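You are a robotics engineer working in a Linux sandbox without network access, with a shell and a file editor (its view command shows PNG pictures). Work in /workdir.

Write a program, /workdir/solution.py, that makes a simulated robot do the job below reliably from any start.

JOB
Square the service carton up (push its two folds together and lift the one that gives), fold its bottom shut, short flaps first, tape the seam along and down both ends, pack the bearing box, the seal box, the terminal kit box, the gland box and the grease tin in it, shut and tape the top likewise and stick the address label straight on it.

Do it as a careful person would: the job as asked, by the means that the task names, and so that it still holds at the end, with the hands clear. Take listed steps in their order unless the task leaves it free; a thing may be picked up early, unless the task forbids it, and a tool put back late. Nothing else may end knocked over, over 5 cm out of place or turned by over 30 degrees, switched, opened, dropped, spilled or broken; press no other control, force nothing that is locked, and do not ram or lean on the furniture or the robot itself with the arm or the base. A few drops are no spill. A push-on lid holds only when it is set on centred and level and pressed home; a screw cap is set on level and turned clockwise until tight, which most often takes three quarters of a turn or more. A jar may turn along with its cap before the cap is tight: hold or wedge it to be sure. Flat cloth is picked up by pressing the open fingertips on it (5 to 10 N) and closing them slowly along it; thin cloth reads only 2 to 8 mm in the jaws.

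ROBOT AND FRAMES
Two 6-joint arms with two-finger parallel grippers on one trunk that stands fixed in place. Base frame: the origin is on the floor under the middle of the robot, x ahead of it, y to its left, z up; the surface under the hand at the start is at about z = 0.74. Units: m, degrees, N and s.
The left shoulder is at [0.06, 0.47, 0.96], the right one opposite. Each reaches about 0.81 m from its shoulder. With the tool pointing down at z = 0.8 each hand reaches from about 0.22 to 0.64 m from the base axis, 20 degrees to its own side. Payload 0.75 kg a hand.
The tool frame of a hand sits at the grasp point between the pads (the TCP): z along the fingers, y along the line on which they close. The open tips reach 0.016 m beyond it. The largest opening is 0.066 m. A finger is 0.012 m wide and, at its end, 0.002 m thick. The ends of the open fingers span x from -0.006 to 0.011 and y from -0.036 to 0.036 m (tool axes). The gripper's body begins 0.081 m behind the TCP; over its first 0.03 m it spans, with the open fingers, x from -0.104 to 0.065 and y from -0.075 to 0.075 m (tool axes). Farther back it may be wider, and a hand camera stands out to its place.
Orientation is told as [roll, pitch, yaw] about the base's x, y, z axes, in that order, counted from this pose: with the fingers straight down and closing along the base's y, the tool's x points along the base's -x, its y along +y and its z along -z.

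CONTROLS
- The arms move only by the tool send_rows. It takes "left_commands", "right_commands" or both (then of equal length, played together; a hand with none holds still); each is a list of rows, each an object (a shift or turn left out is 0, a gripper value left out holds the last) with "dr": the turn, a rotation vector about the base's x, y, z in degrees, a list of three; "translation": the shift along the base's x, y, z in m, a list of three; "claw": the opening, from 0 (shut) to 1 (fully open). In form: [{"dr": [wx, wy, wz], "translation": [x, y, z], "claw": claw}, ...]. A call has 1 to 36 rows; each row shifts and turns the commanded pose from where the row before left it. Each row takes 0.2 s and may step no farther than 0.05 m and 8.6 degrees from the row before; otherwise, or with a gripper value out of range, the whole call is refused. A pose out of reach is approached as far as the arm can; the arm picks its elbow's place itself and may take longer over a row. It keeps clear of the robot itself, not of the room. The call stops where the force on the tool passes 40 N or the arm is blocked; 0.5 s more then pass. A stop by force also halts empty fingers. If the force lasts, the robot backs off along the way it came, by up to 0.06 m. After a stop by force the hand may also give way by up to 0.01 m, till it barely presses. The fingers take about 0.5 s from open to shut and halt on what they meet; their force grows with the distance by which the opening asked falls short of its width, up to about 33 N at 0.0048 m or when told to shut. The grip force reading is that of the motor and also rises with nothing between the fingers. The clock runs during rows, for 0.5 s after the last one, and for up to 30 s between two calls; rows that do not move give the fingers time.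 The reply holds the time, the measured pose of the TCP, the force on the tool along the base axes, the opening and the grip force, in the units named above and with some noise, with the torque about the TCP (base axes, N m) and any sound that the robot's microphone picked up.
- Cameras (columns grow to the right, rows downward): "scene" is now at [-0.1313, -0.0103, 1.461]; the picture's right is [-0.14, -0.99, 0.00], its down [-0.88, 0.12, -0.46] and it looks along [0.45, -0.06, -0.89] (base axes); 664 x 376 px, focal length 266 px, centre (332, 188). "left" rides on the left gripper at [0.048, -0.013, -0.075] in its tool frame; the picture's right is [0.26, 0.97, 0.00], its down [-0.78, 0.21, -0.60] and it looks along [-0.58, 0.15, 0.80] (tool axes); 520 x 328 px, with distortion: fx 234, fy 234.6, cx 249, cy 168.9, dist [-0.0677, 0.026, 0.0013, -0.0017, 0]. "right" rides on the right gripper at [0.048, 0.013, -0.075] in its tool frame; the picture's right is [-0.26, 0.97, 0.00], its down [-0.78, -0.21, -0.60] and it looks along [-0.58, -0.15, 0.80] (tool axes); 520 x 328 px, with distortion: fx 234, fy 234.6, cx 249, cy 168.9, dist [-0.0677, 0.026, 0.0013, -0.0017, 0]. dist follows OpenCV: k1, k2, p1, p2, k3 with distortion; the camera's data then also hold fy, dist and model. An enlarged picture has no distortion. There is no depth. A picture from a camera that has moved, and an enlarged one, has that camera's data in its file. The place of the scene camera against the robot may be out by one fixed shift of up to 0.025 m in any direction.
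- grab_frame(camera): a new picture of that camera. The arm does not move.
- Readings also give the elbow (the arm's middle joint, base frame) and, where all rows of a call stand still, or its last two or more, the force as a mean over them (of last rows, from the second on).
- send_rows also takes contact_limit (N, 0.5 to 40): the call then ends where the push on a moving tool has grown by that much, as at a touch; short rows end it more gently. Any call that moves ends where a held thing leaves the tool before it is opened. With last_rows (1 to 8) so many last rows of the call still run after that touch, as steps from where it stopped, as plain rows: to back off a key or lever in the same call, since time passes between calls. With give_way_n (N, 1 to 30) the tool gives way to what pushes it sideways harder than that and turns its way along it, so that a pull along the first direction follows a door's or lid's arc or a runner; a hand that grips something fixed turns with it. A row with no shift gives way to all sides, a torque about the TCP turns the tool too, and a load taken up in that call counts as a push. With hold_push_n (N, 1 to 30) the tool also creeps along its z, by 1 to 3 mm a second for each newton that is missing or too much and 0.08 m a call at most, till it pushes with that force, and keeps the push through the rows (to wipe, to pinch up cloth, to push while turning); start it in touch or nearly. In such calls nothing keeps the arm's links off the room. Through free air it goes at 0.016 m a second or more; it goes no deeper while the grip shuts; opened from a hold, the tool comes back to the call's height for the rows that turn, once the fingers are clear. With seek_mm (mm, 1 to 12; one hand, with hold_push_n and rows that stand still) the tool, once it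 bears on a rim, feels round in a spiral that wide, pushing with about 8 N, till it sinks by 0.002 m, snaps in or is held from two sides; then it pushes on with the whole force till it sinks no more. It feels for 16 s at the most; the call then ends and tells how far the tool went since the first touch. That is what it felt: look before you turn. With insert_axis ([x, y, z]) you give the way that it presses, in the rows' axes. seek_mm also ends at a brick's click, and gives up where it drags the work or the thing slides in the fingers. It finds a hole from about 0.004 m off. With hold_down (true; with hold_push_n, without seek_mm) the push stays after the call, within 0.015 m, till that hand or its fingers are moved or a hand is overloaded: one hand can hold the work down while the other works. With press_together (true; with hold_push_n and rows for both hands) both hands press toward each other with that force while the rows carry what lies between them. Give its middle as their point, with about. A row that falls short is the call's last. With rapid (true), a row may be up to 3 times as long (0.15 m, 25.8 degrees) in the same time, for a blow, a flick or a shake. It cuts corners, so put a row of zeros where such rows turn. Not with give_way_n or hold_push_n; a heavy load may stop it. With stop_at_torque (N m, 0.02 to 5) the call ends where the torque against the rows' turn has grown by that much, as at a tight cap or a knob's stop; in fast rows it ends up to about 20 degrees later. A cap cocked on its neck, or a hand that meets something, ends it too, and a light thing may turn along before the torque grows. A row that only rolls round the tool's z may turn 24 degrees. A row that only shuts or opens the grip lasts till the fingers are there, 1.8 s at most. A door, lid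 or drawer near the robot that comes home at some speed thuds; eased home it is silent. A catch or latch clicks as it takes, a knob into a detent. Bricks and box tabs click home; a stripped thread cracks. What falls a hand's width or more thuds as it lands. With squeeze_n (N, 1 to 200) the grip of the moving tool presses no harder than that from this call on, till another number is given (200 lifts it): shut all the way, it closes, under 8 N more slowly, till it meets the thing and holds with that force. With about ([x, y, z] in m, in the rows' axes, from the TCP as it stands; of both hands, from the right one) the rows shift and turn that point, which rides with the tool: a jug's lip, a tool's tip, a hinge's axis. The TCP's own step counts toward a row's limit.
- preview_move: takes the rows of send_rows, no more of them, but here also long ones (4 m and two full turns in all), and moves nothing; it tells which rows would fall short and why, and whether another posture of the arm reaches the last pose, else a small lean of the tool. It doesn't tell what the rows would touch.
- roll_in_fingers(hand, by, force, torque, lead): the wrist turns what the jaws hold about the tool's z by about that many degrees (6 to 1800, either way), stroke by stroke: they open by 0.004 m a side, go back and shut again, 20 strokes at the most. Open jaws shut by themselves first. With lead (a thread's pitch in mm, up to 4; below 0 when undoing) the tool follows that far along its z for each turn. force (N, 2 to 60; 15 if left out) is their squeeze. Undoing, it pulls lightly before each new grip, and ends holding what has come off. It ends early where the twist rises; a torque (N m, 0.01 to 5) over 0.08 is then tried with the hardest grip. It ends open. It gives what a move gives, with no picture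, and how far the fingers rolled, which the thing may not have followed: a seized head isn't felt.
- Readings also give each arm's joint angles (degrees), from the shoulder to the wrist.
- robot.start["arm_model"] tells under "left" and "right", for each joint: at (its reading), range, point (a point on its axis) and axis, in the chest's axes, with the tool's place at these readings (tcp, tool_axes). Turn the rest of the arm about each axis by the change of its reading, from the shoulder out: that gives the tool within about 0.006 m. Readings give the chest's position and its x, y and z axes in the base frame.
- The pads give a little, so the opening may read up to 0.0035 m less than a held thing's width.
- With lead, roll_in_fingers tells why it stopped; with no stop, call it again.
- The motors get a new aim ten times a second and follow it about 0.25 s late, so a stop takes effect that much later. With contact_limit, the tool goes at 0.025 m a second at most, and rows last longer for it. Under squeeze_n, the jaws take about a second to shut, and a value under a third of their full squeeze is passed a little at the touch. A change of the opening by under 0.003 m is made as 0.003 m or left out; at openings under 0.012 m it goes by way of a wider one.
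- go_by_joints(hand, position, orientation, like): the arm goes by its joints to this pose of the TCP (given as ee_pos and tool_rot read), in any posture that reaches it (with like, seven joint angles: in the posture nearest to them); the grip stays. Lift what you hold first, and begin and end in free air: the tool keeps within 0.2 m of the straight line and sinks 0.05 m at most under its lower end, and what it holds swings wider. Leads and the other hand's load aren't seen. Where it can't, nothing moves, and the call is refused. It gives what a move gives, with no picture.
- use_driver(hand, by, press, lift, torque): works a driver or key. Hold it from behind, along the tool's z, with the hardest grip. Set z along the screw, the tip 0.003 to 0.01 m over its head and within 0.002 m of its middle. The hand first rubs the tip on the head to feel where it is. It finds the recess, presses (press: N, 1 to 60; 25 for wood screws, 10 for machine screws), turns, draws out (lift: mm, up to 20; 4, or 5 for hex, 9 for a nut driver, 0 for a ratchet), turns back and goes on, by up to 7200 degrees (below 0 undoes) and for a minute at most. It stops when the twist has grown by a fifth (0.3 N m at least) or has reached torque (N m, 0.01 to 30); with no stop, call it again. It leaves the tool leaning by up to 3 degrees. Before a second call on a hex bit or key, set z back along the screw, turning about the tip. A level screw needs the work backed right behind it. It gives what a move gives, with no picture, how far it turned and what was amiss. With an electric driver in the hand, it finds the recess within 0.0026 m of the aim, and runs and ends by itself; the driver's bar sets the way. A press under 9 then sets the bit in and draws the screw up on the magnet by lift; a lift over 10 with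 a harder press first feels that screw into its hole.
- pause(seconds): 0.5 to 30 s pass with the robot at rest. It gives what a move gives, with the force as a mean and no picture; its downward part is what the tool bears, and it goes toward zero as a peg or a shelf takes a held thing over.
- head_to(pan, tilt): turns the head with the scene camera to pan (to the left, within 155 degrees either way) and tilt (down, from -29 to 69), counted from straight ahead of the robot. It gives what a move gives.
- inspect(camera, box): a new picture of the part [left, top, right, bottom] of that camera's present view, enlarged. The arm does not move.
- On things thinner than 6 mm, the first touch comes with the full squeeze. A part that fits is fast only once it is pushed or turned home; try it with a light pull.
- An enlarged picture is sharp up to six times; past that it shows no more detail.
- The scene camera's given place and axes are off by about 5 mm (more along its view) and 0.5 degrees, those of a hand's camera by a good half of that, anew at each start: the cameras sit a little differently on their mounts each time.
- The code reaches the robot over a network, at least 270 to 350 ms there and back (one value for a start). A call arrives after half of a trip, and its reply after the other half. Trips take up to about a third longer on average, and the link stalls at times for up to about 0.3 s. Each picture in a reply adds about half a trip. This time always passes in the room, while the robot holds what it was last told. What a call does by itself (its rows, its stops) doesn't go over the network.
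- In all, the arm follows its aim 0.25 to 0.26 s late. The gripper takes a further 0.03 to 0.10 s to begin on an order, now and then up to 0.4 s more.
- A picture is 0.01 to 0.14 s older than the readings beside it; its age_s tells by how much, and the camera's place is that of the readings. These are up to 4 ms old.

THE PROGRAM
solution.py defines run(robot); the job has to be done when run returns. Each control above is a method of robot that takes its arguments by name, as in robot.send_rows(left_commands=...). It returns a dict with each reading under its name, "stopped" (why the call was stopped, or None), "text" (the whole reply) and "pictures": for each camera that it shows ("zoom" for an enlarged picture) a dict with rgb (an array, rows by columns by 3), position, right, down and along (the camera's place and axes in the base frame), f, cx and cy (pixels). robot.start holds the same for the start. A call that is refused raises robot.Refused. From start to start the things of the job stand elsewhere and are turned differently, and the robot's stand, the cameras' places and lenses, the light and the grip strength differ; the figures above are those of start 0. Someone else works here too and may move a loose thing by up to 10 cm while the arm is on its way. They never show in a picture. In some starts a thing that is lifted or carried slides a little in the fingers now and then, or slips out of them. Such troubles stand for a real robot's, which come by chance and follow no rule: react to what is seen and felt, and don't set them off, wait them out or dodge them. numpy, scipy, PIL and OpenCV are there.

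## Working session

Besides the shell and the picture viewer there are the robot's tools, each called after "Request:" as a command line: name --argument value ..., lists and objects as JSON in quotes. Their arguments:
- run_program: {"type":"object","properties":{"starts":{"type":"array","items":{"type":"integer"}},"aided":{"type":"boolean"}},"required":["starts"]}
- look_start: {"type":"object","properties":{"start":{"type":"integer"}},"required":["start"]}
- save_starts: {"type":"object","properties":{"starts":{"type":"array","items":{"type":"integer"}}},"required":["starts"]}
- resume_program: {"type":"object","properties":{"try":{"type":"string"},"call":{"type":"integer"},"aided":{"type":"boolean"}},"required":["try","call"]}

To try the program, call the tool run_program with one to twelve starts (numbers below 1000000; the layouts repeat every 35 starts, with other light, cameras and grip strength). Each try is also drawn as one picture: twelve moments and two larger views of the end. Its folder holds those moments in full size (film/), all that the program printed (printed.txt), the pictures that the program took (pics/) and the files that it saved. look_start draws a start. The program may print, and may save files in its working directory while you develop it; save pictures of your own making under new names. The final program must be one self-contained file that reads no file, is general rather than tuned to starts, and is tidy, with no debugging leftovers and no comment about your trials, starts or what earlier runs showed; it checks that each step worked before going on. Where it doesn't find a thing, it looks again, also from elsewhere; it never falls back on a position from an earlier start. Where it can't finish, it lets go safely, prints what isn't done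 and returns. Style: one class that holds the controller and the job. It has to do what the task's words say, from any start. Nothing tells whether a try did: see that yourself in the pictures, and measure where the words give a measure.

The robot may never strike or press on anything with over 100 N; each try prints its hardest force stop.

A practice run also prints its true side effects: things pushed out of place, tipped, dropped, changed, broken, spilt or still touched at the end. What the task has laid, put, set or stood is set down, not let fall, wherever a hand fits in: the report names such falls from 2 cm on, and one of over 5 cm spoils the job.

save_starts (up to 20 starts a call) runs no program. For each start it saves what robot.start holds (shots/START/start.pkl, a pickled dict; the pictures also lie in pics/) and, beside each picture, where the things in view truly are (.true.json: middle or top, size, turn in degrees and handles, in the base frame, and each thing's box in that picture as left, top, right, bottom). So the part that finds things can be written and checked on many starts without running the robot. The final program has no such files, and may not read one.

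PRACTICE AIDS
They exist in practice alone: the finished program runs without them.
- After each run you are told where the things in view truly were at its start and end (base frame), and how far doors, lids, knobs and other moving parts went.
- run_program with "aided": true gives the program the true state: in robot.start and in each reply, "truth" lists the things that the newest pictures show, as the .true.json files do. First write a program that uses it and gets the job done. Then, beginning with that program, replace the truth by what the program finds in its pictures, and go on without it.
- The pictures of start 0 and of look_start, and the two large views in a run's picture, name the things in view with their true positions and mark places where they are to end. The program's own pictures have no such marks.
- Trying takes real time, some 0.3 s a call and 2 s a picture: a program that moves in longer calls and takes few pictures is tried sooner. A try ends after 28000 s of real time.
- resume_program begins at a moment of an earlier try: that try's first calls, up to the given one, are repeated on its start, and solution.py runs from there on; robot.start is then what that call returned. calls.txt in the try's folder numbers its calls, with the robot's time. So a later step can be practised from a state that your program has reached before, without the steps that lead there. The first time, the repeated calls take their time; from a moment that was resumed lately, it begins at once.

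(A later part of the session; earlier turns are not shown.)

```bash
cd /workdir; cat src/20_eyes.py src/30_erect.py
```

```text
    # ---- The cameras ----

    def snap(self, camera, box=None):
        """A picture without distortion, with the camera's pose as it reads."""
        reply = self.call('inspect', camera=camera, box=box) if box else self.call('grab_frame', camera=camera)
        picture, = reply['pictures'].values()
        view = dict(camera=camera, rgb=picture['rgb'].astype('f4'), eye=vec(picture['position']),
                    axes=np.c_[picture['right'], picture['down'], picture['along']],
                    focal=vec(picture['f'], picture.get('fy', picture['f'])), centre=vec(picture['cx'], picture['cy']))
        if picture.get('dist') is not None:
            lens = np.r_[np.c_[np.diag(view['focal']), view['centre']], [Z]]
            maps = cv2.initUndistortRectifyMap(lens, vec(picture['dist']), None, lens, view['rgb'].shape[1::-1], cv2.CV_32F)
            view['rgb'] = sample(view['rgb'], np.dstack(maps))
        if camera in HANDS:
            point, rotation = self.read_pose(camera)
            view.update(joints=inverse(camera, (point, rotation), self.bend[camera]),
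                        eye=(view['eye'] - point) @ rotation, axes=rotation.T @ view['axes'])
        return view

    def corrected(self, view):
        camera = view['camera']
        point, rotation = self.true_pose(camera, view['joints']) if camera in HANDS else (ZERO, np.eye(3))
        shift, turn = self.error[camera][2:4] if camera in HANDS else self.error[camera]
        return dict(view, eye=point + rotation @ (view['eye'] + shift), axes=rotation @ spin(turn) @ view['axes'])

    def look(self, camera):
        return self.corrected(self.snap(camera))

    def zoom_box(self, point, radius):
        """The part of the scene camera's view that holds a ball of this radius."""
        view = self.corrected(self.overview)
        size = vec(view['rgb'].shape[1::-1])
        half = size * np.clip(radius * view['focal'][1] / np.linalg.norm(point - view['eye']) / size[1], 1 / 12, .5)
        middle = np.clip(project(view, point), half, size - half)
        return np.r_[middle - half, middle + half].round().astype(int).tolist()

    def zoom(self, point, radius):
        return self.corrected(self.snap('scene', self.zoom_box(point, radius)))

    def search(self, view, shape, likeness, around, half_size, yaws, cell=.003):
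        """The place near `around` at which a shape best covers the pixels of its colour, and how well (up to 1)."""
        height = max(part[:, 2].max() for part in shape)
        xs, ys = (middle + np.arange(-half, half, cell) for middle, half in zip(around, half_size))
        ground = np.dstack([*np.meshgrid(xs, ys, indexing='ij'), np.full((len(xs), len(ys)), BENCH + height)])
        score = np.nan_to_num(likeness(self.balanced(view, sample(view['rgb'], project(view, ground))))).astype('f4')
        half, best = int(max(np.abs(part).max() for part in shape) * 1.3 / cell) + 12, (-1, None)
        for yaw in yaws:
            rays = np.concatenate(placed(shape, (*around[:2], yaw))) - view['eye']
            hits = view['eye'] + rays * (BENCH + height - view['eye'][2]) / rays[:, 2:]
            inside = silhouette((hits[:, :2] - around[:2])[:, ::-1] / cell + half, shape, (2 * half + 1,) * 2)[0]
            border = cv2.dilate(inside, np.ones((7, 7))) - inside
            match = cv2.filter2D(score, -1, inside / inside.sum() - border / border.sum(), borderType=cv2.BORDER_CONSTANT)
            i, j = np.unravel_index(match.argmax(), match.shape)
            best = max(best, (match[i, j], (xs[i], ys[j], yaw)))
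        return vec(best[1]), best[0]

    def balanced(self, view, colours):
        """Colours as multiples of the bench's."""
        bench = sample(view['rgb'], project(view, block(np.arange(.32, .62, .01), np.arange(-.6, .6, .01), [BENCH])))
        return colours / np.nanmedian(bench, 0)

    def locate(self, shape, guess, views, tint=WARM, reach=20, doubt=(.02, .02, 5)):
        place = fit_outline(lambda values: (placed(shape, values), views), vec(guess), vec(doubt), tint, reach)
        return place, max(confirmed(view, placed(shape, place), tint) for view in views)

    def find(self, thing):
        """A thing's place, from the scene camera; None if it is not seen."""
        place, match = self.search(self.look('scene'), thing.patch, thing.likeness, vec(.47, 0), (.33, .7), thing.yaws)
        view = self.zoom(placed([np.concatenate(thing.outline)], place)[0].mean(0), .17)
        place, share = self.locate(thing.outline, place, [view], thing.tint)
        self.drawn(thing.name, [view], placed(thing.outline, place), place, match, share)  #dev
        return place if match > .3 and share > .4 else None

    def reach_over(self, hand, thing, waypoint):
        """Brings a hand to `waypoint(place)` over a thing and gives its place, as seen from there."""
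        for _ in range(5):
            place = self.find(thing)
            if place is not None:
                self.travel(**{hand: waypoint(place)}, rest=3)
                view = self.look(hand)
                seen, share = self.locate(thing.outline, place, [view], thing.tint, doubt=(.008, .008, 4))
                self.drawn(thing.name, [view], placed(thing.outline, seen), seen, share)  #dev
                if share > .45:
                    return seen
            self.park(hand)
        raise Trouble(f'the {thing.name} is not found')

    def calibration_poses(self, hand, target, count=9):
        """Poses that show the target, with the joints set as differently as may be."""
        poses = [facing(hand, vec(x, target[1] + y * SIDE[hand], z), target, roll)
                 for x, y, z, roll in product((.24, .33, .42, .51), (-.1, .02, .14, .26), (1, 1.1, 1.18), range(0, 360, 45))]
        poses = [pose for pose in poses if self.reachable(hand, pose, 14) and lowest(pose) > .92
                 and (pose[0] + HULL @ pose[1].T)[:, 0].max() < .6 and np.linalg.norm(pose[0] - target) > .22]
        joints = vec([self.joints(hand, pose) for pose in poses])
        apart = np.linalg.norm((joints[:, None] - joints) * (2, 2, 2, 1, 1.5, .7), axis=2)
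        chosen = [np.argmin(np.abs(joints - self.joints(hand, self.goal[hand])).sum(1))]
        while len(chosen) < count:
            chosen.append(apart[chosen].min(0).argmax())
        for i in range(1, count):
            chosen[i:] = sorted(chosen[i:], key=lambda other: apart[chosen[i - 1], other])
        return [poses[i] for i in chosen]

    def fit_errors(self, place, views):
        """Finds the arms' and cameras' errors from pictures of the flat carton."""
        def model(values):
            rows = values.reshape(-1, 3)
            self.error = {LEFT: rows[1:7], RIGHT: rows[7:13], 'scene': rows[13:]}
            return placed(flat_carton(), rows[0]), [self.corrected(view) for view in views]

        guess = np.r_[[place], self.error[LEFT], self.error[RIGHT], self.error['scene']].ravel()
        values = fit_outline(model, guess, np.r_[[(.03, .03, 3)], ARM_DOUBT, ARM_DOUBT, SCENE_DOUBT].ravel(), WARM, 45)
        shape, views = model(values)
        return values[:3], [confirmed(view, shape, WARM) for view in views]

    # ---- The carton ----

    def on_carton(self, point, rotation, force=ZERO, offset=TIP):
        """A waypoint given in the carton's axes."""
        turn = rz(self.carton[2])
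        return at(spot(self.carton) + turn @ point, turn @ rotation, turn @ force, offset)

    def on_flap(self, wall, angle, rotation, radius=.06, gap=.005, push=0., aside=ZERO, offset=TIP):
        """A waypoint off the outer face of an upper flap that is folded in by `angle`."""
        c, s = cos_sin(angle)
        normal = wall * c + Z * s
        point = crease(wall, self.rim) + (Z * c - wall * s) * radius + normal * gap + aside
        return self.on_carton(point, rotation, -normal * push, offset)

    def carton_point(self, hand, offset=TIP):
        """Where a point of the tool is, in the carton's axes."""
        point, rotation = self.pose(hand)
        return (point + rotation @ offset - spot(self.carton)) @ rz(self.carton[2])

    def stretched(self, hand):
        return shifted(self.true_pose(hand, vec(0, -35, 135, 0, 20 * self.bend[hand], 0)))

    def lookout(self, hand):
        if self.bend[hand] < 0:
            return self.stretched(hand)
        return facing(hand, vec(.27, .33 * SIDE[hand], 1.17), spot(self.site, .08))

    def park(self, *hands):
        self.travel(**{hand: self.lookout(hand) for hand in hands or HANDS}, claw=1)

    def flip_wrist(self, hand):
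        self.travel(**{hand: self.stretched(hand)})
        self.bend[hand] *= -1
        self.restart_arm(hand, self.stretched(hand))

    def find_carton(self, shape, guess, doubt, hands=HANDS):
        """Updates the carton's place from the lookouts, and gives the values that set its shape."""
        self.park(*hands)
        for reach in (20, 35):
            views = [self.zoom(spot(self.carton, .1), .22), *map(self.look, hands)]
            values = fit_outline(lambda values: (placed(shape(values[3:]), values), views), np.r_[self.carton, guess],
                                 np.r_[.02, .02, 6, doubt], WARM, reach)
            shares = sorted(confirmed(view, placed(shape(values[3:]), values), WARM) for view in views)
            self.drawn('carton', views, placed(shape(values[3:]), values), values, shares)  #dev
            if shares[1] > .35:
                self.carton = values[:3]
                return values[3:]
            self.carton = self.search(self.look('scene'), shape(guess), tan, self.carton, (.2, .2),
                                      self.carton[2] + np.arange(-40, 41, 4))[0]
        raise Trouble('the carton is not seen as it should be')

    def find_standing(self, short, long, doubt=12, hands=HANDS):
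        return self.find_carton(lambda flaps: standing_carton(self.rim, flaps), np.repeat((short, long), 2), [doubt] * 4, hands)

    def find_flat(self):
        self.overview = self.snap('scene')
        place, match = self.search(self.corrected(self.overview), flat_carton(), tan, vec(.45, 0), (.35, .6),
                                   range(-135, -44, 3), .004)
        self.log('flat', place, match)  #dev
        if match < .4:
            raise Trouble('the flat carton is not in sight')
        return place

    def calibrate(self):
        """Learns the arms' and the cameras' errors from pictures of the flat carton."""
        for hand in HANDS:
            self.restart_arm(hand, at(vec(.25, .45 * SIDE[hand], 1.08), aim(-30 * SIDE[hand], 15)))
        self.call('head_to', pan=0, tilt=55)
        place = self.find_flat()
        middle = placed([vec([[.085, 0, .01]])], place)[0][0]
        views = [self.snap('scene', self.zoom_box(middle, .2))]
        for hand in HANDS:
            for pose in self.calibration_poses(hand, middle):
                self.travel(**{hand: pose}, claw=1, rest=3)
                views.append(self.snap(hand))
            self.park(hand)
        self.carton, shares = self.fit_errors(place, views)
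        self.site = vec(max(SITE[0], self.carton[0] - .05), *SITE[1:])
        self.log('calibrated', self.carton, np.round(shares, 2), self.error)  #dev
        if shares[0] < .4 or np.median(shares) < .5:
            raise Trouble('the pictures of the flat carton do not agree')

    def square_up(self):
        """Pushes the two folds together, lifts the right one and takes it well past square, as the card springs back."""
        u = rz(self.carton[2]) @ X
        pusher, finger = aim(180, 20, 90), vec(0, -.02, .016)
        end = np.clip(self.carton[1] + .045, .04, .17)      # how far the carton is slid to the right in the end
        room = max(end, .11)                                # and meanwhile, for the left hand to lean away from it

        def swing(angle):
            c, s = cos_sin(angle)
            return vec(c - 1, 0, s - .035) * .17

        def backing(point, lean=8, force=ZERO):
            return self.on_carton(point, spin(X * max(0, 16 - lean / 2)) @ aim(0, lean), force)

        def opened(angle, force, slid=0., lean=8, height=0., press=0., gap=0.):
            push, up_wall = -unit(X * .41 + swing(angle)) * force, vec(1 / np.tan(np.radians(angle)), 0, 1) * height
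            return (backing(stop + X * (slid - gap) + up_wall, lean, -push * X * (gap == 0) - Z * 8 * (height == 0)),
                    self.on_carton(fold + X * slid + swing(angle), pusher, push - Z * press, finger))

        def corner(angle, force=0., press=0.):
            return self.on_carton(fold + swing(angle) + vec(end + .004, 0, -.002), spin(X * 20) @ aim(180, 6, 90),
                                  -X * force - Z * press, vec(0, -OPENING / 2, .016))

        def span():
            return np.linalg.norm(self.carton_point(RIGHT, finger) - self.carton_point(LEFT))

        self.travel(backing(vec(-.132, 0, .12)), self.on_carton(vec(.304, 0, .12), pusher, offset=finger),
                    claw={LEFT: 0, RIGHT: .6})
        self.shift(-Z * .09, -Z * .09, speed=.1)
        self.settle(*HANDS)
        self.shift(-Z * .02, -Z * .02, speed=.05)
        self.feel(*HANDS)
        beside, stop = self.goal[RIGHT], self.carton_point(LEFT)
        self.log('bench', stop, self.carton_point(RIGHT, finger))  #dev
        for hover in (.009, .0105, .0075, .009, .012, .006):
            self.move(backing(stop, force=-Z * 5), shifted(beside, Z * hover))
            self.settle(RIGHT)
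            for _ in range(14):
                self.shift(right=-u * .004, speed=.03)
                self.settle(RIGHT, rounds=1, along=(Y, Z))
                if self.lag(RIGHT) @ u < -.006:
                    break
            stop, fold = self.carton_point(LEFT), self.carton_point(RIGHT, finger)
            self.move(*opened(2, 16), rows=4, sliding=0)
            flat = span()
            self.note('pushed', stop, fold, flat)  #dev
            for angle, force in ((6, 18), (13, 15), (20, 11), (30, 7)):
                self.move(*opened(angle, force), rows=4, speed=.05)
                self.note('angle', angle, span() - flat, self.carton_point(RIGHT, finger) - fold - swing(angle), picture=angle > 25)  #dev
            if -.017 < span() - flat < -.006:
                break
            self.move(*opened(2, 6), speed=.05)
            self.move(right=shifted(beside, Z * .03))
        else:
            raise Trouble('the carton does not open')
        for stage in ((42, 5), (48, 4, 0, 10, .003), (54, 4, .035, 22, .004), (64, 3, .07, 36, .007), (77, 3, .1, 47, .009),
                      (86, 3, room, 52, .01), (88, 2.5, room, 52, .01, 12), (88, 2.5, room, 52, .015, 12, .012),
                      (88, 2.5, room, 38, .07, 12, .012), (88, 2.5, room, 38, .07, 12), (88, 2.5, room, 38, .07),
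                      (88, 2.5, end, 38, .07), (102, 2.5, end, 38, .07), (102, 1, end, 38, .07, 7)):
            self.move(*opened(*stage), rows=4, speed=.05)
            self.note('open', stage[0])  #dev
        self.move(right=corner(103, 1, 8), claw=1, rows=3)
        self.shift(left=Z * .06 - u * .14)
        self.move(right=[corner(110, 1, 5), corner(120, 0, 4), corner(130, 0, 4), corner(137, 0, 5)], rows=3, speed=.05)
        self.call('pause', seconds=5)
        self.note('over')  #dev
        self.move(right=[corner(angle) for angle in (127, 117, 107, 97)], speed=.06)
        self.shift(right=u * .02 + Z * .03)
        self.shift(right=u * .06 + Z * .05)
        self.carton = self.carton + np.r_[u[:2] * end, 0]
        self.slant, = self.find_carton(lambda slant: lying_carton(*slant), [8], [10])
        if abs(self.slant) > 30:
            raise Trouble('the carton has not stayed open')

    def stand_up(self):
        """Takes the open carton by its short bottom flaps and stands it, bottom up, on its top flaps."""
        start, upright = self.carton, vec(self.site[0] - .025, self.site[1] + .015, -90)

        def holding(hand, tip, lift=0., back=0., slant=0.):
            c, s = cos_sin(tip)
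            along, across = spin(Y * slant) @ Z, spin(Y * slant) @ X * -SIDE[hand]
            flap = spin(along * SIDE[hand] * -40 * np.clip((tip - 30) / 50, 0, 1)) @ -Y
            fingers = -flap * np.sin(np.radians(62)) - along * np.cos(np.radians(62))
            body = spin(-X * tip)
            rotation = body @ np.c_[np.cross(np.cross(fingers, -along), fingers), np.cross(fingers, -along), fingers]
            point = vec(-.122 * SIDE[hand], -.047, 0) + flap * .059 + along * .04 - fingers * back
            middle = vec(np.radians(slant) * .087, 0, .089 * c + .137 * s + lift)
            place = start + (upright - start) * (min(1, tip / 35), min(1, tip / 35), tip / 90)
            return at(spot(place) + rz(place[2]) @ (middle + body @ point), rz(place[2]) @ unit(rotation.T).T)

        def both(*stages, **options):
            self.move(*([holding(hand, *stage) for stage in stages] for hand in HANDS), **options)

        self.travel(*(holding(hand, 0, .03, .07, self.slant) for hand in HANDS), claw=.8)
        both((0, 0, .06, self.slant))
        self.settle(*HANDS)
        both((0, 0, 0, self.slant), speed=.06)
        self.settle(*HANDS)
        self.grip(0, *HANDS)
        self.note('gripped', self.opening(LEFT), self.opening(RIGHT))  #dev
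        self.load = dict.fromkeys(HANDS, (.6, ZERO))
        both((0, .04), speed=.08)
        both((15, .04), (30, .04), (45, .04), (60, .03), (75, .025), (90, .02), turning=30)
        self.load = dict.fromkeys(HANDS, (0, ZERO))
        self.note('stood', self.opening(LEFT), self.opening(RIGHT))  #dev
        both((90, 0), speed=.04)
        self.feel(*HANDS, lag=.003)
        self.grip(.5, *HANDS)
        self.shift(vec(0, .03, .035), vec(0, -.03, .035))
        self.shift(vec(0, .05, .02), vec(0, -.05, .02))
        self.carton = upright
        self.find_standing(-15, 0)

    def fold_short_flaps(self, deepest):
        """Folds both at once, and holds them far past square until their creases have set."""
        def flaps(angle, push=0.):
            lean = np.interp(angle, (0, 60, 90, 145), (8, 20, 28, 18))
            radius = np.interp(angle, (-45, -20, 0, 30, 60), (.095, .072, .06, .056, .054))     # keeps the carton down
            return [self.on_flap(-X * SIDE[hand], angle, aim(90 - 90 * SIDE[hand], lean), radius, push=push) for hand in HANDS]

        self.travel(*(shifted(waypoint, Z * .06) for waypoint in flaps(-45)), claw=1)
        self.move(*flaps(-45))
        self.settle(*HANDS)
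        for angle in (-30, -15, 0, 15, 30, 45, 60, 75, 90, 105, 120, (120 + deepest) / 2, deepest):
            self.move(*flaps(angle, np.interp(angle, (-30, 0, 90, 145), (0, 2.5, 3, 4.5))), speed=.05, rows=2)
            self.note('short', angle, picture=angle in (60, 90, 120))  #dev
            if angle > 50:
                self.settle(*HANDS, along=[Y])      # the grippers only just pass between the long flaps
        self.call('pause', seconds=20)
        self.note('short')  #dev
        for angle in (120, 90, 70, 50):
            self.move(*flaps(angle, 2 * (angle > 90)), speed=.08)
        self.shift(vec(0, .04, .07), vec(0, -.04, .07))

    def fold_short_bottom_flaps(self):
        self.fold_short_flaps(146)
        self.find_standing(90, 0, 5)

    def turn_lengthwise(self):
        """Takes the carton by its front flap and turns it till the seam points away from the robot."""
        def holding(share, lift=0.):
            place = self.carton + (self.site - self.carton) * share
            return at(spot(place, self.rim + .056 + lift) - rz(place[2]) @ Y * HALF_CARTON[1], aim(place[2], -15 * (1 - share)))

        self.travel(right=holding(0, .05), claw=.7)
        self.settle(RIGHT)
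        self.move(right=holding(0), speed=.06)
        self.grip(0, RIGHT)
        self.move(right=[holding(share, .005) for share in np.linspace(0, 1, 7)] + [holding(1)], turning=25)
        self.grip(.6, RIGHT)
        self.move(right=holding(1, .06))
        self.carton = self.site
        self.find_standing(90, 0, 5)

    def fold_long_bottom_flaps(self):
        """Folds one after the other, each while the other hand backs the carton up."""
        rotations = {LEFT: aim(-90, 55), RIGHT: aim(90, 45)}

        def flap(hand, angle, radius=.066, gap=.004, push=0.):
            return self.on_flap(Y * SIDE[hand], angle, rotations[hand], radius, gap, push)

        def fold(hand, other, height):
            for angle, push in ((0, 0), (15, 6), (30, 6), (50, 5), (70, 4), (86, 4)):
                self.move(**{hand: flap(hand, angle, push=push), other: flap(other, 0, height, .003, push * cos_sin(angle)[0])},
                          speed=.04, rows=3)
            self.note('long', self.lag(hand))  #dev

        self.travel(flap(LEFT, 0, .1, .06), flap(RIGHT, 0, .11, .06))
        self.move(flap(LEFT, -20), flap(RIGHT, 0, .025, .025))
        self.settle(*HANDS)
        fold(LEFT, RIGHT, .025)
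        self.move([flap(LEFT, 70), flap(LEFT, 40), flap(LEFT, 0, .04, .02), flap(LEFT, 0, -.012, .02)],
                  [flap(RIGHT, 0, .025, .015), flap(RIGHT, 0, gap=.012)])
        fold(RIGHT, LEFT, -.012)
        self.move([flap(LEFT, 0, -.012, .03), flap(LEFT, 0, .1, .04)],
                  [flap(RIGHT, 70), flap(RIGHT, 40), flap(RIGHT, 0, .1, .04)], speed=.1)
        self.find_standing(90, 48)

    def hold_flaps(self):
        """Brings both long flaps down and leaves the left hand's fingers on them, one on each."""
        def left(angle, gap=.008, push=0.):
            return self.on_flap(Y, angle, aim(0, 40), .06, gap, push, vec(-.03, -OPENING / 2, 0))

        def right(angle, radius=.06, gap=.008, push=0.):
            return self.on_flap(-Y, angle, aim(90, 45), radius, gap, push, X * .07)

        self.travel(shifted(left(45, .04), Z * .03), right(0, .1, .03), claw={LEFT: 1, RIGHT: .4})
        self.move(left(45, .04), right(45, gap=.02))
        self.settle(*HANDS)
        self.move(right=[right(angle, push=(angle - 30) / 10) for angle in (45, 60, 75, 90)], speed=.05)
        self.move([left(angle, push=(angle - 30) / 6) for angle in (45, 60, 75, 90)], speed=.05)
        self.move(right=[right(90, gap=.03), right(0, .1, .06)])
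        self.settle(LEFT, along=[Y])
        self.note('held', self.carton_point(LEFT))  #dev
        self.find_standing(90, 90, 3, [RIGHT])
```

```bash
cd /workdir; cat src/40_tape.py src/50_pack.py src/90_run.py; cat dev/wrap.py dev/go.py dev/dry.py dev/last.sh dev/build.sh dev/ed.py dev/calls.py
```

```text
    # ---- The tape gun ----

    def with_gun(self, point, rotation, force=ZERO, part=ROLLER):
        """The right hand's waypoint that has a part of the gun at `point`."""
        origin, axes = self.gun_in_hand
        return at(point, rotation @ axes.T, force, origin + axes @ part)

    def gun_raising(self, lift=0.):
        """The gun's way from lying to upright. Its heel stays on the bench at first, or it would droop in the fingers."""
        heel, yaw = placed([GUN_HEEL], self.gun_place)[0], self.gun_place[2]
        upright = self.with_gun(vec(.43, -.38, BENCH + .08), gun_rotation(self.site[2], 75))
        return [self.with_gun(heel - X * pull + Z * lift * roll / 60, gun_rotation(yaw - turn, pitch, roll), part=GUN_HEEL)
                for pull, turn, pitch, roll in ((0, 0, 0, 10), (0, 0, 6, 20), (.01, 3, 11, 35), (.03, 8, 15, 48), (.05, 15, 20, 60))
                ] + [upright]

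    def take_gun(self):
        """Takes it with the wrist bent back and the hand turned round, as only so no joint meets its end along the seam."""
        def over(place, height=.07):
            return at(placed([GUN_GRIP], place)[0], gun_rotation(place[2], 0, 10) @ aim(180), offset=Z * height)

        self.flip_wrist(RIGHT)
        self.gun_place = self.reach_over(RIGHT, GUN, over)
        self.move(right=over(self.gun_place, .04), claw=.6)
        self.settle(RIGHT)
        self.move(right=over(self.gun_place, .001), speed=.05)
        self.settle(RIGHT)
        self.grip(0, RIGHT)
        self.note('gun gripped', self.opening(RIGHT), at=spot(self.gun_place))  #dev
        self.gun_in_hand = -aim(180) @ GUN_GRIP, aim(180)
        self.load[RIGHT] = 2, ZERO
        *on_bench, upright = self.gun_raising()
        self.move(right=on_bench, turning=25)
        self.load[RIGHT] = 3.9, vec(.078, -.018, 0)
        self.move(right=upright, turning=25, rest=3)
        self.measure_gun((.004, .001, .003, 2, 8, 2))

    def measure_gun(self, doubt=(.001, .0005, .001, .5, 3, 2)):
        """Sees how the gun sits in the fingers."""
        view, (point, rotation), (origin, axes) = self.look(RIGHT), self.pose(RIGHT), self.gun_in_hand

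        def model(values):
            turned = axes @ spin(values[3:])
            self.gun_in_hand = origin + axes @ (GUN_GRIP + values[:3]) - turned @ GUN_GRIP, turned
            return [point + (self.gun_in_hand[0] + part @ turned.T) @ rotation.T for part in GUN.outline], [view]

        values = fit_outline(model, np.zeros(6), vec(doubt), WARM, 45)
        shape, _ = model(values)
        self.working_point[RIGHT] = self.gun_in_hand[0] + self.gun_in_hand[1] @ ROLLER
        self.drawn('tape gun', [view], shape, values, confirmed(view, shape, WARM))  #dev

    def roller_push(self, way):
        """How hard the roller presses this way, from the torque on the wrist's last joint, which has little friction."""
        rotation, (weight, centre) = self.pose(RIGHT)[1], self.load[RIGHT]
        torque = self.reading['right_moment'] + np.cross(rotation @ centre, Z * weight)
        return torque @ rotation[:, 2] / (np.cross(way, rotation @ self.working_point[RIGHT]) @ rotation[:, 2])

    def put_gun_back(self):
        upright, *on_bench = self.gun_raising(.012)[::-1]
        self.move(right=[shifted(upright, Z * .1), upright], turning=25)
        self.move(right=on_bench[0], turning=25)
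        self.load[RIGHT] = 2, ZERO
        self.move(right=on_bench[1:], turning=25)
        self.load[RIGHT], self.working_point[RIGHT] = (0, ZERO), ZERO
        self.shift(right=-Z * .005, speed=.03)
        self.grip(.6, RIGHT)
        self.shift(right=-self.goal[RIGHT][1] @ Z * .08)
        self.flip_wrist(RIGHT)

    def tape_seam(self):
        """Rolls the tape up the far end, along the seam and down the near end, and cuts it there."""
        turn, end = rz(self.carton[2]), .124 + ROLLER_RADIUS

        def roller(u, height, pitch, force=ZERO, by=ZERO):
            point = spot(self.carton, self.rim + .002) + turn @ (vec(u, 0, height) + by)
            return self.with_gun(point, gun_rotation(self.carton[2], pitch), turn @ force)

        def roll(way, stations, force, depth=0., keep=True):
            """The gun yields in the fingers, so the depth that keeps the roller on a wall is felt on the way."""
            for station in stations:
                self.move(right=roller(*station, way * force, way * depth), speed=.03, turning=15, rows=3, rest=2)
                self.settle(RIGHT, rounds=1, along=(Y, Z) if way[0] else [Y])
                self.roller('roll', depth, self.roller_push(turn @ way))  #dev
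                if keep:
                    depth = np.clip(depth + np.clip(force - self.roller_push(turn @ way), -2, 2) * .0025, -.01, .015)
            return depth

        def round_edge(*stations):
            self.trim[RIGHT] = np.zeros(6)
            self.move(right=[roller(*station) for station in stations], speed=.03, turning=15, rest=2)
            self.measure_gun()
            self.move(right=roller(*stations[-1]))
            self.settle(RIGHT)
            self.roller('edge')  #dev

        def beside_seam(height, press=0.):
            return self.on_carton(vec(0, .06, self.rim + .002 + height), aim(-90, 45), -Z * press)

        self.move(right=[roller(.17, .03, 100, by=-Y * .16), roller(.17, 0, 105), roller(end + .012, -.05, 120)])
        round_edge((end + .006, -.052, 120))
        depth = roll(-X, [(end, height, 120) for height in (-.052, -.052, -.052, -.04, -.025, -.012)], 4.2)
        for height in np.arange(-.002, .03, .008):
            roll(-X, [(end, height, 118)], 4.2, depth, keep=False)
            if height > 0 and self.roller_push(turn @ -X) < 2.5:
                break
        round_edge((.112, max(height, .02), 110), (.108, .018, 105))
        roll(-Z, [(u, ROLLER_RADIUS, 100) for u in (.108, .085, .062, .04)], 6, keep=False)
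        self.shift(left=Z * .025)
        self.move([shifted(self.goal[LEFT], turn @ vec(-.04, .09, .03)), beside_seam(.04), beside_seam(.012)])
        self.move(beside_seam(0, 12), rows=4)
        self.note('side')  #dev
        self.measure_gun()
        roll(-Z, [(u, ROLLER_RADIUS, pitch) for u, pitch in
                  ((.01, 86), (-.02, 70), (-.05, 55), (-.08, 42), (-.1, 34), (-.116, 28))], 6, keep=False)
        round_edge((.008 - end, .016, 24), (-.007 - end, .008, 20), (-.007 - end, -.016, 18))
        depth = roll(X, [(-end, *station) for station in [(-.016, 18)] * 3 + [(-.026, 21), (-.036, 24), (-.046, 27)]], 4.2)
        roll(X, [(-end, -.044, pitch) for pitch in (36, 45, 53, 61)], 4, depth / 2, keep=False)
        self.move(right=roller(-end - .03, -.04, 55), speed=.03)
        self.roller('away')  #dev
        self.move(right=[roller(-end - .03, .04, 55), roller(-end, .04, 65, by=-Y * .16)])
        self.shift(left=Z * .05)
        self.park(LEFT)
        self.note('taped')  #dev

    # ---- Turning over and packing ----

    def turn_over(self):
        """Pinches the carton between one pad of each hand, as only the pads grip card, and rolls it over in two goes."""
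        def pinching(place, height, roll=0., gap=0., push=9.):
            turn = rz(place[2])
            return [at(spot(place, height) + turn @ Y * SIDE[hand] * (.089 + gap),
                       turn @ spin(Y * (roll - 52)) @ aim(-90 * SIDE[hand], 42, 90), turn @ Y * -SIDE[hand] * push * (gap == 0),
                       vec(0, -OPENING / 2, .016)) for hand in HANDS]

        def both(*stages, **options):
            self.move(*map(list, zip(*(pinching(*stage) for stage in stages))), **options)

        def quarter(start, before, end, after):
            self.travel(*pinching(start, .23, 0, .03), claw=1)
            both((start, before, 0, .02), speed=.1)
            self.settle(*HANDS)
            both((start, before, 0, 0, 0), (start, before), rows=4, speed=.04)
            self.note('pinched', self.carton_point(LEFT, vec(0, -.033, .016)), self.carton_point(RIGHT, vec(0, -.033, .016)))  #dev
            both((start, before + .045), (end, .2), speed=.06, turning=20)
            self.note('lifted')  #dev
            both(*((end, .2, roll) for roll in range(10, 91, 10)), turning=20)
            self.note('rolled')  #dev
            both((end, after + .012, 90), speed=.06)
            both((end, after - .003, 90), speed=.02)
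            self.note('down')  #dev
            both((end, after, 90, 0, 0), (end, after + .005, 90, .02), (end, .23, 60, .03), rows=3, speed=.1)

        self.find_standing(90, 90, 3)
        square = self.site * (1, 1, 0)
        quarter(self.carton, .121, square + X * .027, .124)
        quarter(square, .124, square, RIM_ON_FLAPS / 2)
        self.carton, self.rim = square, RIM_ON_BOTTOM
        self.find_standing(0, 0, 6)

    def open_front_flap(self):
        """Bends it outward, to make room for the hands, while the left hand holds the carton by the other one."""
        def holding(hand, angle=0., radius=.059, press=0.):
            rotation = spin(X * SIDE[hand] * angle) @ aim(0, 20 * (hand == LEFT))
            return shifted(self.on_flap(Y * SIDE[hand], angle, rotation, radius, 0, aside=X * -.02 * SIDE[hand]), force=-Z * press)

        self.travel(*(holding(hand, radius=.12) for hand in HANDS), claw=.6)
        self.settle(*HANDS)
        self.move(*map(holding, HANDS), speed=.06)
        self.settle(*HANDS)
        self.grip(0, *HANDS)
        self.note('gripped', self.opening(LEFT), self.opening(RIGHT))  #dev
        start = self.carton
        for share in np.linspace(0, 1, 5)[1:]:
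            self.carton = start + (self.site - start) * share
            self.move(*map(holding, HANDS), speed=.04, turning=15, rest=0)
        self.note('at site')  #dev
        self.move(holding(LEFT, press=4), [holding(RIGHT, angle) for angle in np.arange(0, -76, -15)], turning=20)
        self.call('pause', seconds=10)
        self.note('bent')  #dev
        self.move(holding(LEFT), [holding(RIGHT, angle) for angle in (-60, -45)], turning=20)
        self.grip(.6, *HANDS)
        self.move(holding(LEFT, 0, .12), holding(RIGHT, -45, .12), speed=.1)
        self.shift(right=Z * .06)
        self.find_carton(lambda flaps: standing_carton(self.rim, flaps), (0, 0, -42, 0), [8] * 4)

    # ---- The job ----

    def steps(self):
        return [('find the carton', self.calibrate),
                ('square the carton up', self.square_up),
                ('stand it bottom up', self.stand_up),
                ('fold the short bottom flaps', self.fold_short_bottom_flaps),
                ('turn it lengthwise', self.turn_lengthwise),
                ('fold the long bottom flaps', self.fold_long_bottom_flaps),
                ('hold the bottom shut', self.hold_flaps),
                ('take the tape gun', self.take_gun),
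                ('tape the bottom', self.tape_seam),
                ('put the tape gun back', self.put_gun_back),
                ('turn the carton over', self.turn_over),
                ('open it', self.open_front_flap)]


import sys; sys.path.insert(0,'/workdir/dev')
import harness, pickle, os, time, traceback
np.set_printoptions(precision=3,suppress=True,linewidth=250)
def fmt(a):
    if isinstance(a,dict): return ' '.join(f'{k}:{fmt(v)}' for k,v in a.items())
    if isinstance(a,(np.ndarray,list,tuple)): return '['+' '.join(fmt(x) for x in np.ravel(a))+']'
    if isinstance(a,(float,np.floating)): return f'{a*1e3:.0f}m' if 0<abs(a)<1.3 and a!=1 else f'{a:.1f}'.replace('.0','')
    return str(a)
class Dev(Packer):
    out=None; truth={}; pictures=True; folder='.'
    def log(s,*a):
        if Dev.out and s.robot.n>=s.robot._quiet: print(f'[{s.robot.n}]',*map(fmt,a),file=Dev.out,flush=True)
    def call(s,control,**kw):
        r=Packer.call(s,control,**kw)
        for t in r.get('truth') or []: Dev.truth[t['name'].replace('service carton','c').strip()]=t
        if r.get('heard'): s.log('heard',r['heard'])
        if r['stopped'] or 'out of reach' in r['text']: s.log('STOP',r['stopped'],[l for l in r['text'].split('\n') if 'reach' in l or 'clear' in l][:2])
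        return r
    def state(s):
        o=[]; T=Dev.truth
        if 'c' in T:
            c=T['c']; up=c['tilt']>45 and 'c inside' in T
            o.append(fmt(vec(*(T['c inside']['top'] if up else c['centre']),(T['c inside'] if up else c)['yaw'],c['tilt'])))
        return ' '.join(o+sorted(''.join(w[0] for w in n.split()[1:3])+f"={t['now']:.0f}" for n,t in T.items() if n.startswith('c ') and 'now' in t and n not in('c back wall','c left wall') and abs(t['now'])>1))
    def note(s,*a,picture=True,at=None,radius=.22):
        if picture and Dev.pictures: s.zoom(spot(s.carton,.1) if at is None else at,radius)
        s.log(*a,'| lag',*[' '.join('%.0f'%x for x in s.lag(h)*1e3)+';' for h in HANDS],*(['|',s.state()] if picture else []))
    def thing(s,name):
        t=Dev.truth.get(name) or Dev.truth.get('red '+name); return t and vec(*t['centre'],t['yaw'],t['tilt'])
    def drawn(s,name,views,shape,*a):
        s.log(name,*a,'|',s.state() if name=='carton' else s.thing(name))
        if not Dev.out or s.robot.n<s.robot._quiet: return
        ims=[]
        for v in views:
            im=np.nan_to_num(v['rgb'])[:,:,::-1].astype('u1').copy(); px=project(v,np.concatenate(shape))
            for rim in silhouette(px,shape,im.shape[:2])[1]: cv2.polylines(im,[(px[rim]*16).astype('i4')],True,(255,0,255),1,cv2.LINE_AA,4)
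            ims.append(cv2.resize(im,(int(im.shape[1]*328/im.shape[0]),328)))
        cv2.imwrite(f"{Dev.folder}/fit_{s.robot.n:04d}_{name.split()[0]}.png",np.hstack(ims))
def drive(robot,replay=None,first=0,upto=0,last=99,quiet=None):
    "first: step to begin with, from the checkpoint of the try 'replay'; calls up to 'upto' are replayed"
    R=harness.Rec(robot,replay,upto); R._quiet=upto if quiet is None else quiet; s=Dev(R)
    if replay:
        d=harness.rundir(replay); ck=pickle.load(open(d+'/check.pkl','rb')); n,state,Dev.truth=pickle.loads(ck[first]); s.__dict__.update(state); R.n=n
        ck={k:v for k,v in ck.items() if k<=first}
        for e in R._log[1:n+1]: R._w(e)
    else: ck={}
    drive.R=R; drive.s=s; steps=s.steps()
    for i,(name,step) in list(enumerate(steps))+[(len(steps),('end',None))]:
        if i<first: continue
        ck[i]=pickle.dumps((R.n,{k:v for k,v in s.__dict__.items() if k!='robot'},Dev.truth))
        if robot: pickle.dump(ck,open('check.pkl','wb'))
        if i>last or not step: break
        s.log('STEP',i,name,'t',s.reading['t'])
        try: step()
        except Trouble as e:
            s.log('TROUBLE',e,traceback.format_exc().split('\n')[3:12:2] if 0 else [f.lineno for f in traceback.extract_tb(e.__traceback__)]); print('TROUBLE',name,e)
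            if robot: s.snap('scene')
            return
    s.log('END t',s.reading['t'])
def rollernote(s,*a,picture=True):
    "roller in carton axes: by the program, by the truth"
    turn=rz(s.carton[2]); p,R=s.pose(RIGHT); o,A=s.gun_in_hand; G=R@A; mine=(p+R@(o+A@ROLLER)-spot(s.carton,s.rim))@turn
    keep=s.reading['right_moment']
    if picture: s.zoom(p+R@(o+A@vec(-.08,.02,.029)),.14)
    s.reading['right_moment']=keep
    t=Dev.truth.get('red tape gun'); g=turn.T@G; out=['mine',mine,'p%.0f'%np.degrees(np.arctan2(-g[2,0],g[0,0]))]
    if picture and t:
        C=vec(t['centre']); d=vec(t['handles'][0])-C; c=Dev.truth.get('c inside') or {'top':s.carton,'yaw':s.carton[2]}; e=d@turn; pitch=np.degrees(np.arctan2(e[2],-e[0]))+10.3
        gy=np.cross(G[:,2],-unit(d)); gy=unit(gy*.984-unit(d)*.178); r=(C-1.51*d-.0767*gy-vec(*c['top'][:2],BENCH+s.rim))@rz(s.carton[2]+wrap(c['yaw']-s.carton[2],180))
        out+=['true',r,'p%.0f'%pitch,vec(*c['top'][:2],c['yaw'])]
    s.log(*a,*out,'lag',s.lag(RIGHT)@turn,'F%.0f'%np.linalg.norm(s.reading['right_ft_force']),'op%.1f'%(s.opening(RIGHT)*1e3))
Dev.roller=rollernote
"""go.py [try first_step [max_call]] [-l last_step] [-x extra.py]: writes solution.py; with a try, finds the call to resume from."""
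import sys,os,subprocess
sys.path.insert(0,'/workdir/dev'); import harness
a=sys.argv[1:]; opt=lambda k,d:(a.pop(a.index(k)+1),a.remove(k))[0] if k in a else d
last=int(opt('-l',99)); extra=opt('-x',None); show=opt('-s',None)
subprocess.run('/workdir/dev/build.sh'); src=open('/workdir/dev/job.py').read()+open('/workdir/dev/wrap.py').read()+(open(extra).read() if extra else '')
rep=None; first=upto=0
if a:
    rep=os.path.basename(harness.rundir(a[0])); first=int(a[1]); g={'__name__':'x'}; exec(compile(src,'solution','exec'),g)
    if show: g['Dev'].out=sys.stdout; g['Dev'].folder='/workdir/dev/fits'; os.makedirs('/workdir/dev/fits',exist_ok=True)
    try: g['drive'](None,rep,first,int(a[2]) if len(a)>2 else 10**9,last,quiet=int(show or 0)); upto=g['drive'].R.n
    except harness.Mismatch as m: upto=m.args[0]; print(m.args)
    except AttributeError as e:
        if 'NoneType' not in str(e): raise
        upto=int(a[2])
    print('resume',rep,upto)
else: compile(src,'solution','exec')
if not show: open('/workdir/solution.py','w').write(src+f"\n\ndef run(robot):\n    Dev.out=open('dbg.txt','w'); drive(robot,{rep!r},{first},{upto},{last})\n")
"""Kinematic dry run: every step on a robot that follows exactly, over all known layouts; reports reach and joint margins."""
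import sys,glob,json,subprocess; sys.path.insert(0,'/workdir/dev'); subprocess.run('/workdir/dev/build.sh')
from job import *
np.set_printoptions(precision=3,suppress=True,linewidth=250)
import pickle
def layouts():
    out={}
    for s in range(25):
        T={}
        for f in glob.glob(f'/workdir/shots/{s}/pics/*.true.json'):
            j=json.load(open(f))
            for t in (j if isinstance(j,list) else j.get('things',j.get('truth'))): T[t['name']]=t
        out[s]=T
    return out
class Dry(Packer):
    def __init__(s,T):
        class R: start={h+k:v for h in HANDS for k,v in(('_ee_pos',[.3,.3*SIDE[h],1.05]),('_tool_rot',[0,0,0]))}
        Packer.__init__(s,R); s.T=T; s.seen={}; s.step=''; s.pushed=dict.fromkeys(HANDS,ZERO); s.jaws=dict.fromkeys(HANDS,.066)
    def log(s,*a,**k): pass
    note=drawn=roller=log
    def measure_gun(s,*a): pass
    def roller_push(s,w): return 2
    def reach_over(s,hand,thing,wp):
        p=s.where(thing); s.travel(**{hand:wp(p)}); return p
    def where(s,thing):
        if thing is GUN:
            r=np.random.default_rng(s.n); yaw=r.uniform(-18,28); g=vec(r.uniform(.38,.53),r.uniform(-.52,-.36)); return vec(*(g-(rz(yaw)@GUN_GRIP)[:2]),yaw)
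        t=s.T[thing.name]; return vec(*t['centre'][:2],t['yaw'])
    def call(s,*a,**k): return {}
    def pose(s,h): return s.goal[h][:2]
    def opening(s,h): return .004
    def lead(s,h,w,way):
        q=s.joints(h,w); m=np.minimum(q-JOINT_LOW,JOINT_HIGH-q); m[4]=min(m[4],abs(q[4])); r=s.seen.setdefault((s.step,h),[0,999,0,0]); r[0]=max(r[0],stretch(h,w))
        if np.isnan(q).any(): raise Trouble(f'{h} out of reach {w[0]} {stretch(h,w):.3f}')
        if m.min()<r[1]: r[1:3]=m.min(),(m.argmin()+1)*np.sign(q[m.argmin()]-60)
        r[3]=max(r[3],(w[0]+HULL@w[1].T)[:,0].max()); return w[:2]
    def send(s,ticks,claws,options):
        for h,st in ticks[-1].items(): s.goal[h],s.last_way[h],s.command[h]=st
    def settle(s,*a,**k): pass
    def feel(s,*a,**k): pass
    def find_carton(s,shape,guess,doubt,hands=HANDS): s.park(*hands); return vec(guess)
    def find_flat(s): t=s.T['service carton']; return vec(*t['centre'][:2],t['yaw'])
    def snap(s,*a): return None
    def zoom_box(s,*a): return None
    def fit_errors(s,p,v): return p,[1]
    def lag(s,h): return rz(s.carton[2])@X*-.007 if s.step.startswith('square') else ZERO
if __name__=='__main__':
    import importlib,os
    if os.path.exists('/workdir/dev/dry_more.py'): exec(open('/workdir/dev/dry_more.py').read())
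    worst={}; only=[int(x) for x in sys.argv[2:]]; first=int(sys.argv[1]) if len(sys.argv)>1 else 0
    for n,T in layouts().items():
        if 'service carton' not in T or (only and n not in only): continue
        s=Dry(T); s.n=n
        for i,(name,step) in enumerate(s.steps()):
            s.step=name
            try: step()
            except Trouble as e:
                import traceback; print(n,name,e,[f.lineno for f in traceback.extract_tb(e.__traceback__)][1:3]); break
        names=[x[0] for x in s.steps()]
        for k,r in s.seen.items():
            if names.index(k[0])<first: continue
            w=worst.setdefault(k,[(0,),(999,),(0,)]); w[0]=max(w[0],(round(r[0],3),n)); w[1]=min(w[1],(round(r[1]),int(r[2]),n)); w[2]=max(w[2],(round(r[3],2),n))
    for k,w in worst.items(): print(f'{k[0]:32}{k[1]:6}','stretch %.3f (%d)'%w[0],'margin %d q%d (%d)'%w[1],'x %.2f (%d)'%w[2])
#!/bin/bash
# last.sh [npics] [cols] [scale] [lines] [try]: the newest try's log, and a montage of its last pictures
d=$(ls -d /workdir/runs/${5}*/ | sort -V | tail -1); echo $d
tail -n ${4:-40} $d/dbg.txt | cut -c1-260
[ "${1:-6}" != 0 ] && python3 /workdir/dev/mont.py /workdir/dev/v.png ${2:-3} ${3:-0.8} $(ls $d/pics/*.png | sort -V | tail -${1:-6})
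true
#!/bin/bash
cat /workdir/src/*.py > /workdir/dev/job.py
"sub(a,b): replaces a unique text in src/*.py; between(a,b,new): from a up to b. Failures are reported, the rest goes on."
import glob
def _file(a,files):
    hit=[f for f in files or sorted(glob.glob('/workdir/src/*.py')) if a in open(f).read()]
    if len(hit)!=1 or open(hit[0]).read().count(a)!=1: print('FAILED',len(hit),repr(a[:90])); return None
    return hit[0]
def sub(a,b,f=None):
    f=_file(a,f and [f])
    if f: s=open(f).read(); open(f,'w').write(s.replace(a,b))
def between(a,b,new,f=None):
    f=_file(a,f and [f])
    if f: s=open(f).read(); i=s.index(a); j=s.index(b,i) if b else len(s); open(f,'w').write(s[:i]+new+s[j:])
import sys; sys.path.insert(0,'/workdir/dev')
from post import *
run,a,b=sys.argv[1:4]; s,L=state(run)
for n in range(int(a),min(int(b)+1,len(L))):
    k,kw,r=L[n]
    if not isinstance(r,dict) or k in('inspect','grab_frame'): continue
    s.reading.update(r)
    print(n,k[:5],len(kw.get('left_commands') or kw.get('right_commands') or []),'t',r['t'],*[f"| {h[0]} {fmt(s.pose(h)[0])} F{np.round(r[h+'_ft_force'],1)} op{r[h+'_opening']*1e3:.0f} s{stretch(h,s.read_pose(h)):.3f}" for h in HANDS],r.get('heard') or '',(r['stopped'] or '')[:60])
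```

```bash
cd /workdir; cat dev/x2.py; dev/last.sh 0 3 1 30 084; cat dev/post.py; cat dev/plan.py
```

```text
def turn2(self):
    self.carton=vec(.396,-.044,-25)
    def P(elev,roll,lift=0,gap=0,push=0):
        return [self.on_carton(vec(0,SIDE[h]*(.09+gap),.14+lift),aim(-90*SIDE[h],90-elev,roll),-Y*SIDE[h]*push) for h in HANDS]
    def z():
        self.zoom(spot(self.carton,.1),.2); return Dev.truth['c']['centre'][2]-.876
    first=True
    for elev,roll,claw,push in((30,0,0,10),(50,0,0,10),(30,90,0,10),(30,90,1,10),(45,180,0,10),(25,180,0,10)):
        if first: self.travel(*P(elev,roll,.1,.03),claw=claw); first=False
        self.travel(*P(elev,roll,.03,.03),claw=claw); self.move(*P(elev,roll,0,.02)); self.settle(*HANDS)
        g=.01*(push==0); self.move(*P(elev,roll,0,g),rows=3); self.move(*P(elev,roll,0,g,push),rows=3)
        a=self.carton_point(LEFT)[1]-self.carton_point(RIGHT)[1]
        self.move(*P(elev,roll,.025,g,push),speed=.06); F=[self.reading[h+'_ft_force']@rz(-25) for h in HANDS]; z1=z(); self.call('pause',seconds=3); z2=z()
        self.log(elev,roll,claw,push,'span',a,'z',z1,z2,*F,self.state())
        self.move(*P(elev,roll,0,g,push),speed=.06); self.log('  down',*[self.reading[h+'_ft_force']@rz(-25) for h in HANDS]); self.move(*P(elev,roll),rows=3); self.move(*P(elev,roll,0,.025))
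    raise Trouble('test')
Dev.turn_over=turn2
/workdir/runs/084_start21/
[348] STEP 10 turn the carton over t 649.2
[359] 30 0 0 10 span 178m z 1m 1m [2.7 8.4 -6.6] [831m -8.9 -8.4] [396m -44m 921m -25 90] bb=90 bt=1 fb=90 lb=92 rb=92 rw=88
[360]   down [2 10.8 4] [1296m -9.9 5.3]
[372] 50 0 0 10 span 180m z 1m 2m [2.5 8.8 -5.5] [-541m -10 -6.8] [397m -42m 922m -25 91] bb=90 fb=90 lb=92 rb=92 rw=88
[373]   down [2.5 9.6 3.4] [1.4 -10.6 4.6]
[386] 30 90 0 10 span 177m z 0 0 [4.5 8.6 -5.8] [674m -9.7 -7] [397m -43m 921m -26 90] bb=90 fb=90 lb=92 rb=92 rw=88
[387]   down [879m 10.9 2.9] [644m -9.2 4.5]
[399] 30 90 1 10 span 209m z 24m 26m [6.8 15.3 -7.7] [-887m -16.1 -7.2] [405m -34m 946m -27 90] bb=90 fb=90 lb=92 rb=92 rw=88
[400]   down [-3.2 17.8 2.4] [696m -17.1 2.3]
[412] 45 180 0 10 span 189m z 1m 1m [3.4 12.7 -5.2] [-1.6 -11.1 -6.1] [398m -40m 921m -26 90] bb=90 fb=90 lb=92 rb=92 rw=88
[413]   down [1097m 12.3 4.3] [1.5 -10.6 3.5]
[425] 25 180 0 10 span 184m z 1m 1m [2.3 11 -5.4] [-572m -12.7 -9.2] [397m -41m 921m -27 90] bb=90 fb=90 lb=92 rb=92 rw=88
[426]   down [1272m 12.2 2.8] [1115m -8.3 4.6]
[428] TROUBLE test [1127 1162]
"helpers for looking at a try afterwards"
import sys; sys.path.insert(0,'/workdir/dev')
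exec(open('/workdir/dev/job.py').read()+open('/workdir/dev/wrap.py').read())
def state(run,step=None):
    R=harness.Rec(None,run,10**9); R._quiet=10**9; s=Dev(R); ck=pickle.load(open(harness.rundir(run)+'/check.pkl','rb'))
    n,st,Dev.truth=pickle.loads(ck[max(ck) if step is None else step]); s.__dict__.update(st); R.n=n; return s,R._log
def upto(s,L,n):
    for _,_,r in L[:n+1]:
        if isinstance(r,dict):
            s.reading.update(r)
            for t in r.get('truth') or []: Dev.truth[t['name'].replace('service carton','c').strip()]=t
def views(s,L,a,b=10**9):
    "corrected views of the picture calls a..b, by call number"
    out={}
    class F:
        Refused=harness.OffRefused; n=0; _quiet=1
        def __getattr__(f,k): return lambda **kw: harness.unpack(cur[2])
    s.robot=F()
    for n,cur in enumerate(L):
        if n>b: break
        if isinstance(cur[2],dict): s.reading.update(cur[2])
        if n>=a and cur[0] in('grab_frame','inspect'):
            out[n]=s.corrected(s.snap(cur[1]['camera'],cur[1].get('box'))); out[n]['hands']={h:s.pose(h) for h in HANDS}; out[n]['truth']={t['name']:t for t in cur[2].get('truth') or []}
    return out
def overlay(V,shapes,out='/workdir/dev/v.png',cols=3,scale=1):
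    ims=[]
    for v,shape in zip(V,shapes if isinstance(shapes[0],list) else [shapes]*len(V)):
        im=cv2.resize(np.nan_to_num(v['rgb'])[:,:,::-1].astype('u1'),None,fx=scale,fy=scale,interpolation=cv2.INTER_CUBIC); px=(project(v,np.concatenate(shape))+.5)*scale-.5
        for rim in silhouette(px,shape,im.shape[:2])[1]: cv2.polylines(im,[(px[rim]*16).astype('i4')],True,(255,0,255),1,cv2.LINE_AA,4)
        c=np.zeros((int(376*scale),int(664*scale),3),'u1'); c[:im.shape[0],:im.shape[1]]=im[:c.shape[0],:c.shape[1]]; ims.append(c)
    ims+=[ims[0]*0]*(-len(ims)%cols); cv2.imwrite(out,np.vstack([np.hstack(ims[i:i+cols]) for i in range(0,len(ims),cols)]))
import sys; sys.path.insert(0,'/workdir/dev')
from dry import *
def rect(x,y,yaw,a,b): return (vec([[-a,-b,0],[a,-b,0],[a,b,0],[-a,b,0]])/2@rz(yaw).T)[:,:2]+(x,y)
COL={'bearing box':(200,80,0),'seal box':(0,160,0),'terminal kit box':(60,60,60),'gland box':(0,120,255),'grease tin':(0,200,220),'label feeder':(150,150,150),'address label':(200,0,200)}
def draw(T,site=SITE,title=''):
    im=np.full((200,390,3),255,'u1'); px=lambda p:(np.c_[(.65-p[:,1])*300,(.8-p[:,0])*300]).round().astype('i4')
    for n,c in COL.items():
        if n in T: t=T[n]; cv2.fillPoly(im,[px(rect(*t['centre'][:2],t['yaw'],*t['size'][:2]))],c)
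    if 'service carton' in T:
        t=T['service carton']; m=vec(t['centre'])+rz(t['yaw'])@X*.085; cv2.polylines(im,[px(rect(*m[:2],t['yaw'],.41,.272))],True,(80,140,200))
    if site is not None: cv2.polylines(im,[px(rect(*site,.248,.178))],True,(0,0,255))
    cv2.circle(im,tuple(px(vec([[.06,.47]]))[0]),int(.565*300),(200,200,200)); cv2.line(im,(0,186),(390,186),(0,0,0))
    cv2.putText(im,title,(3,15),0,.5,(0,0,0)); return im
if __name__=='__main__':
    ims=[draw(T,title=str(s)) for s,T in layouts().items()]; ims+=[ims[0]*0]*3
    cv2.imwrite('/workdir/dev/v.png',np.vstack([np.hstack(ims[i:i+4]) for i in range(0,28,4)]))
```

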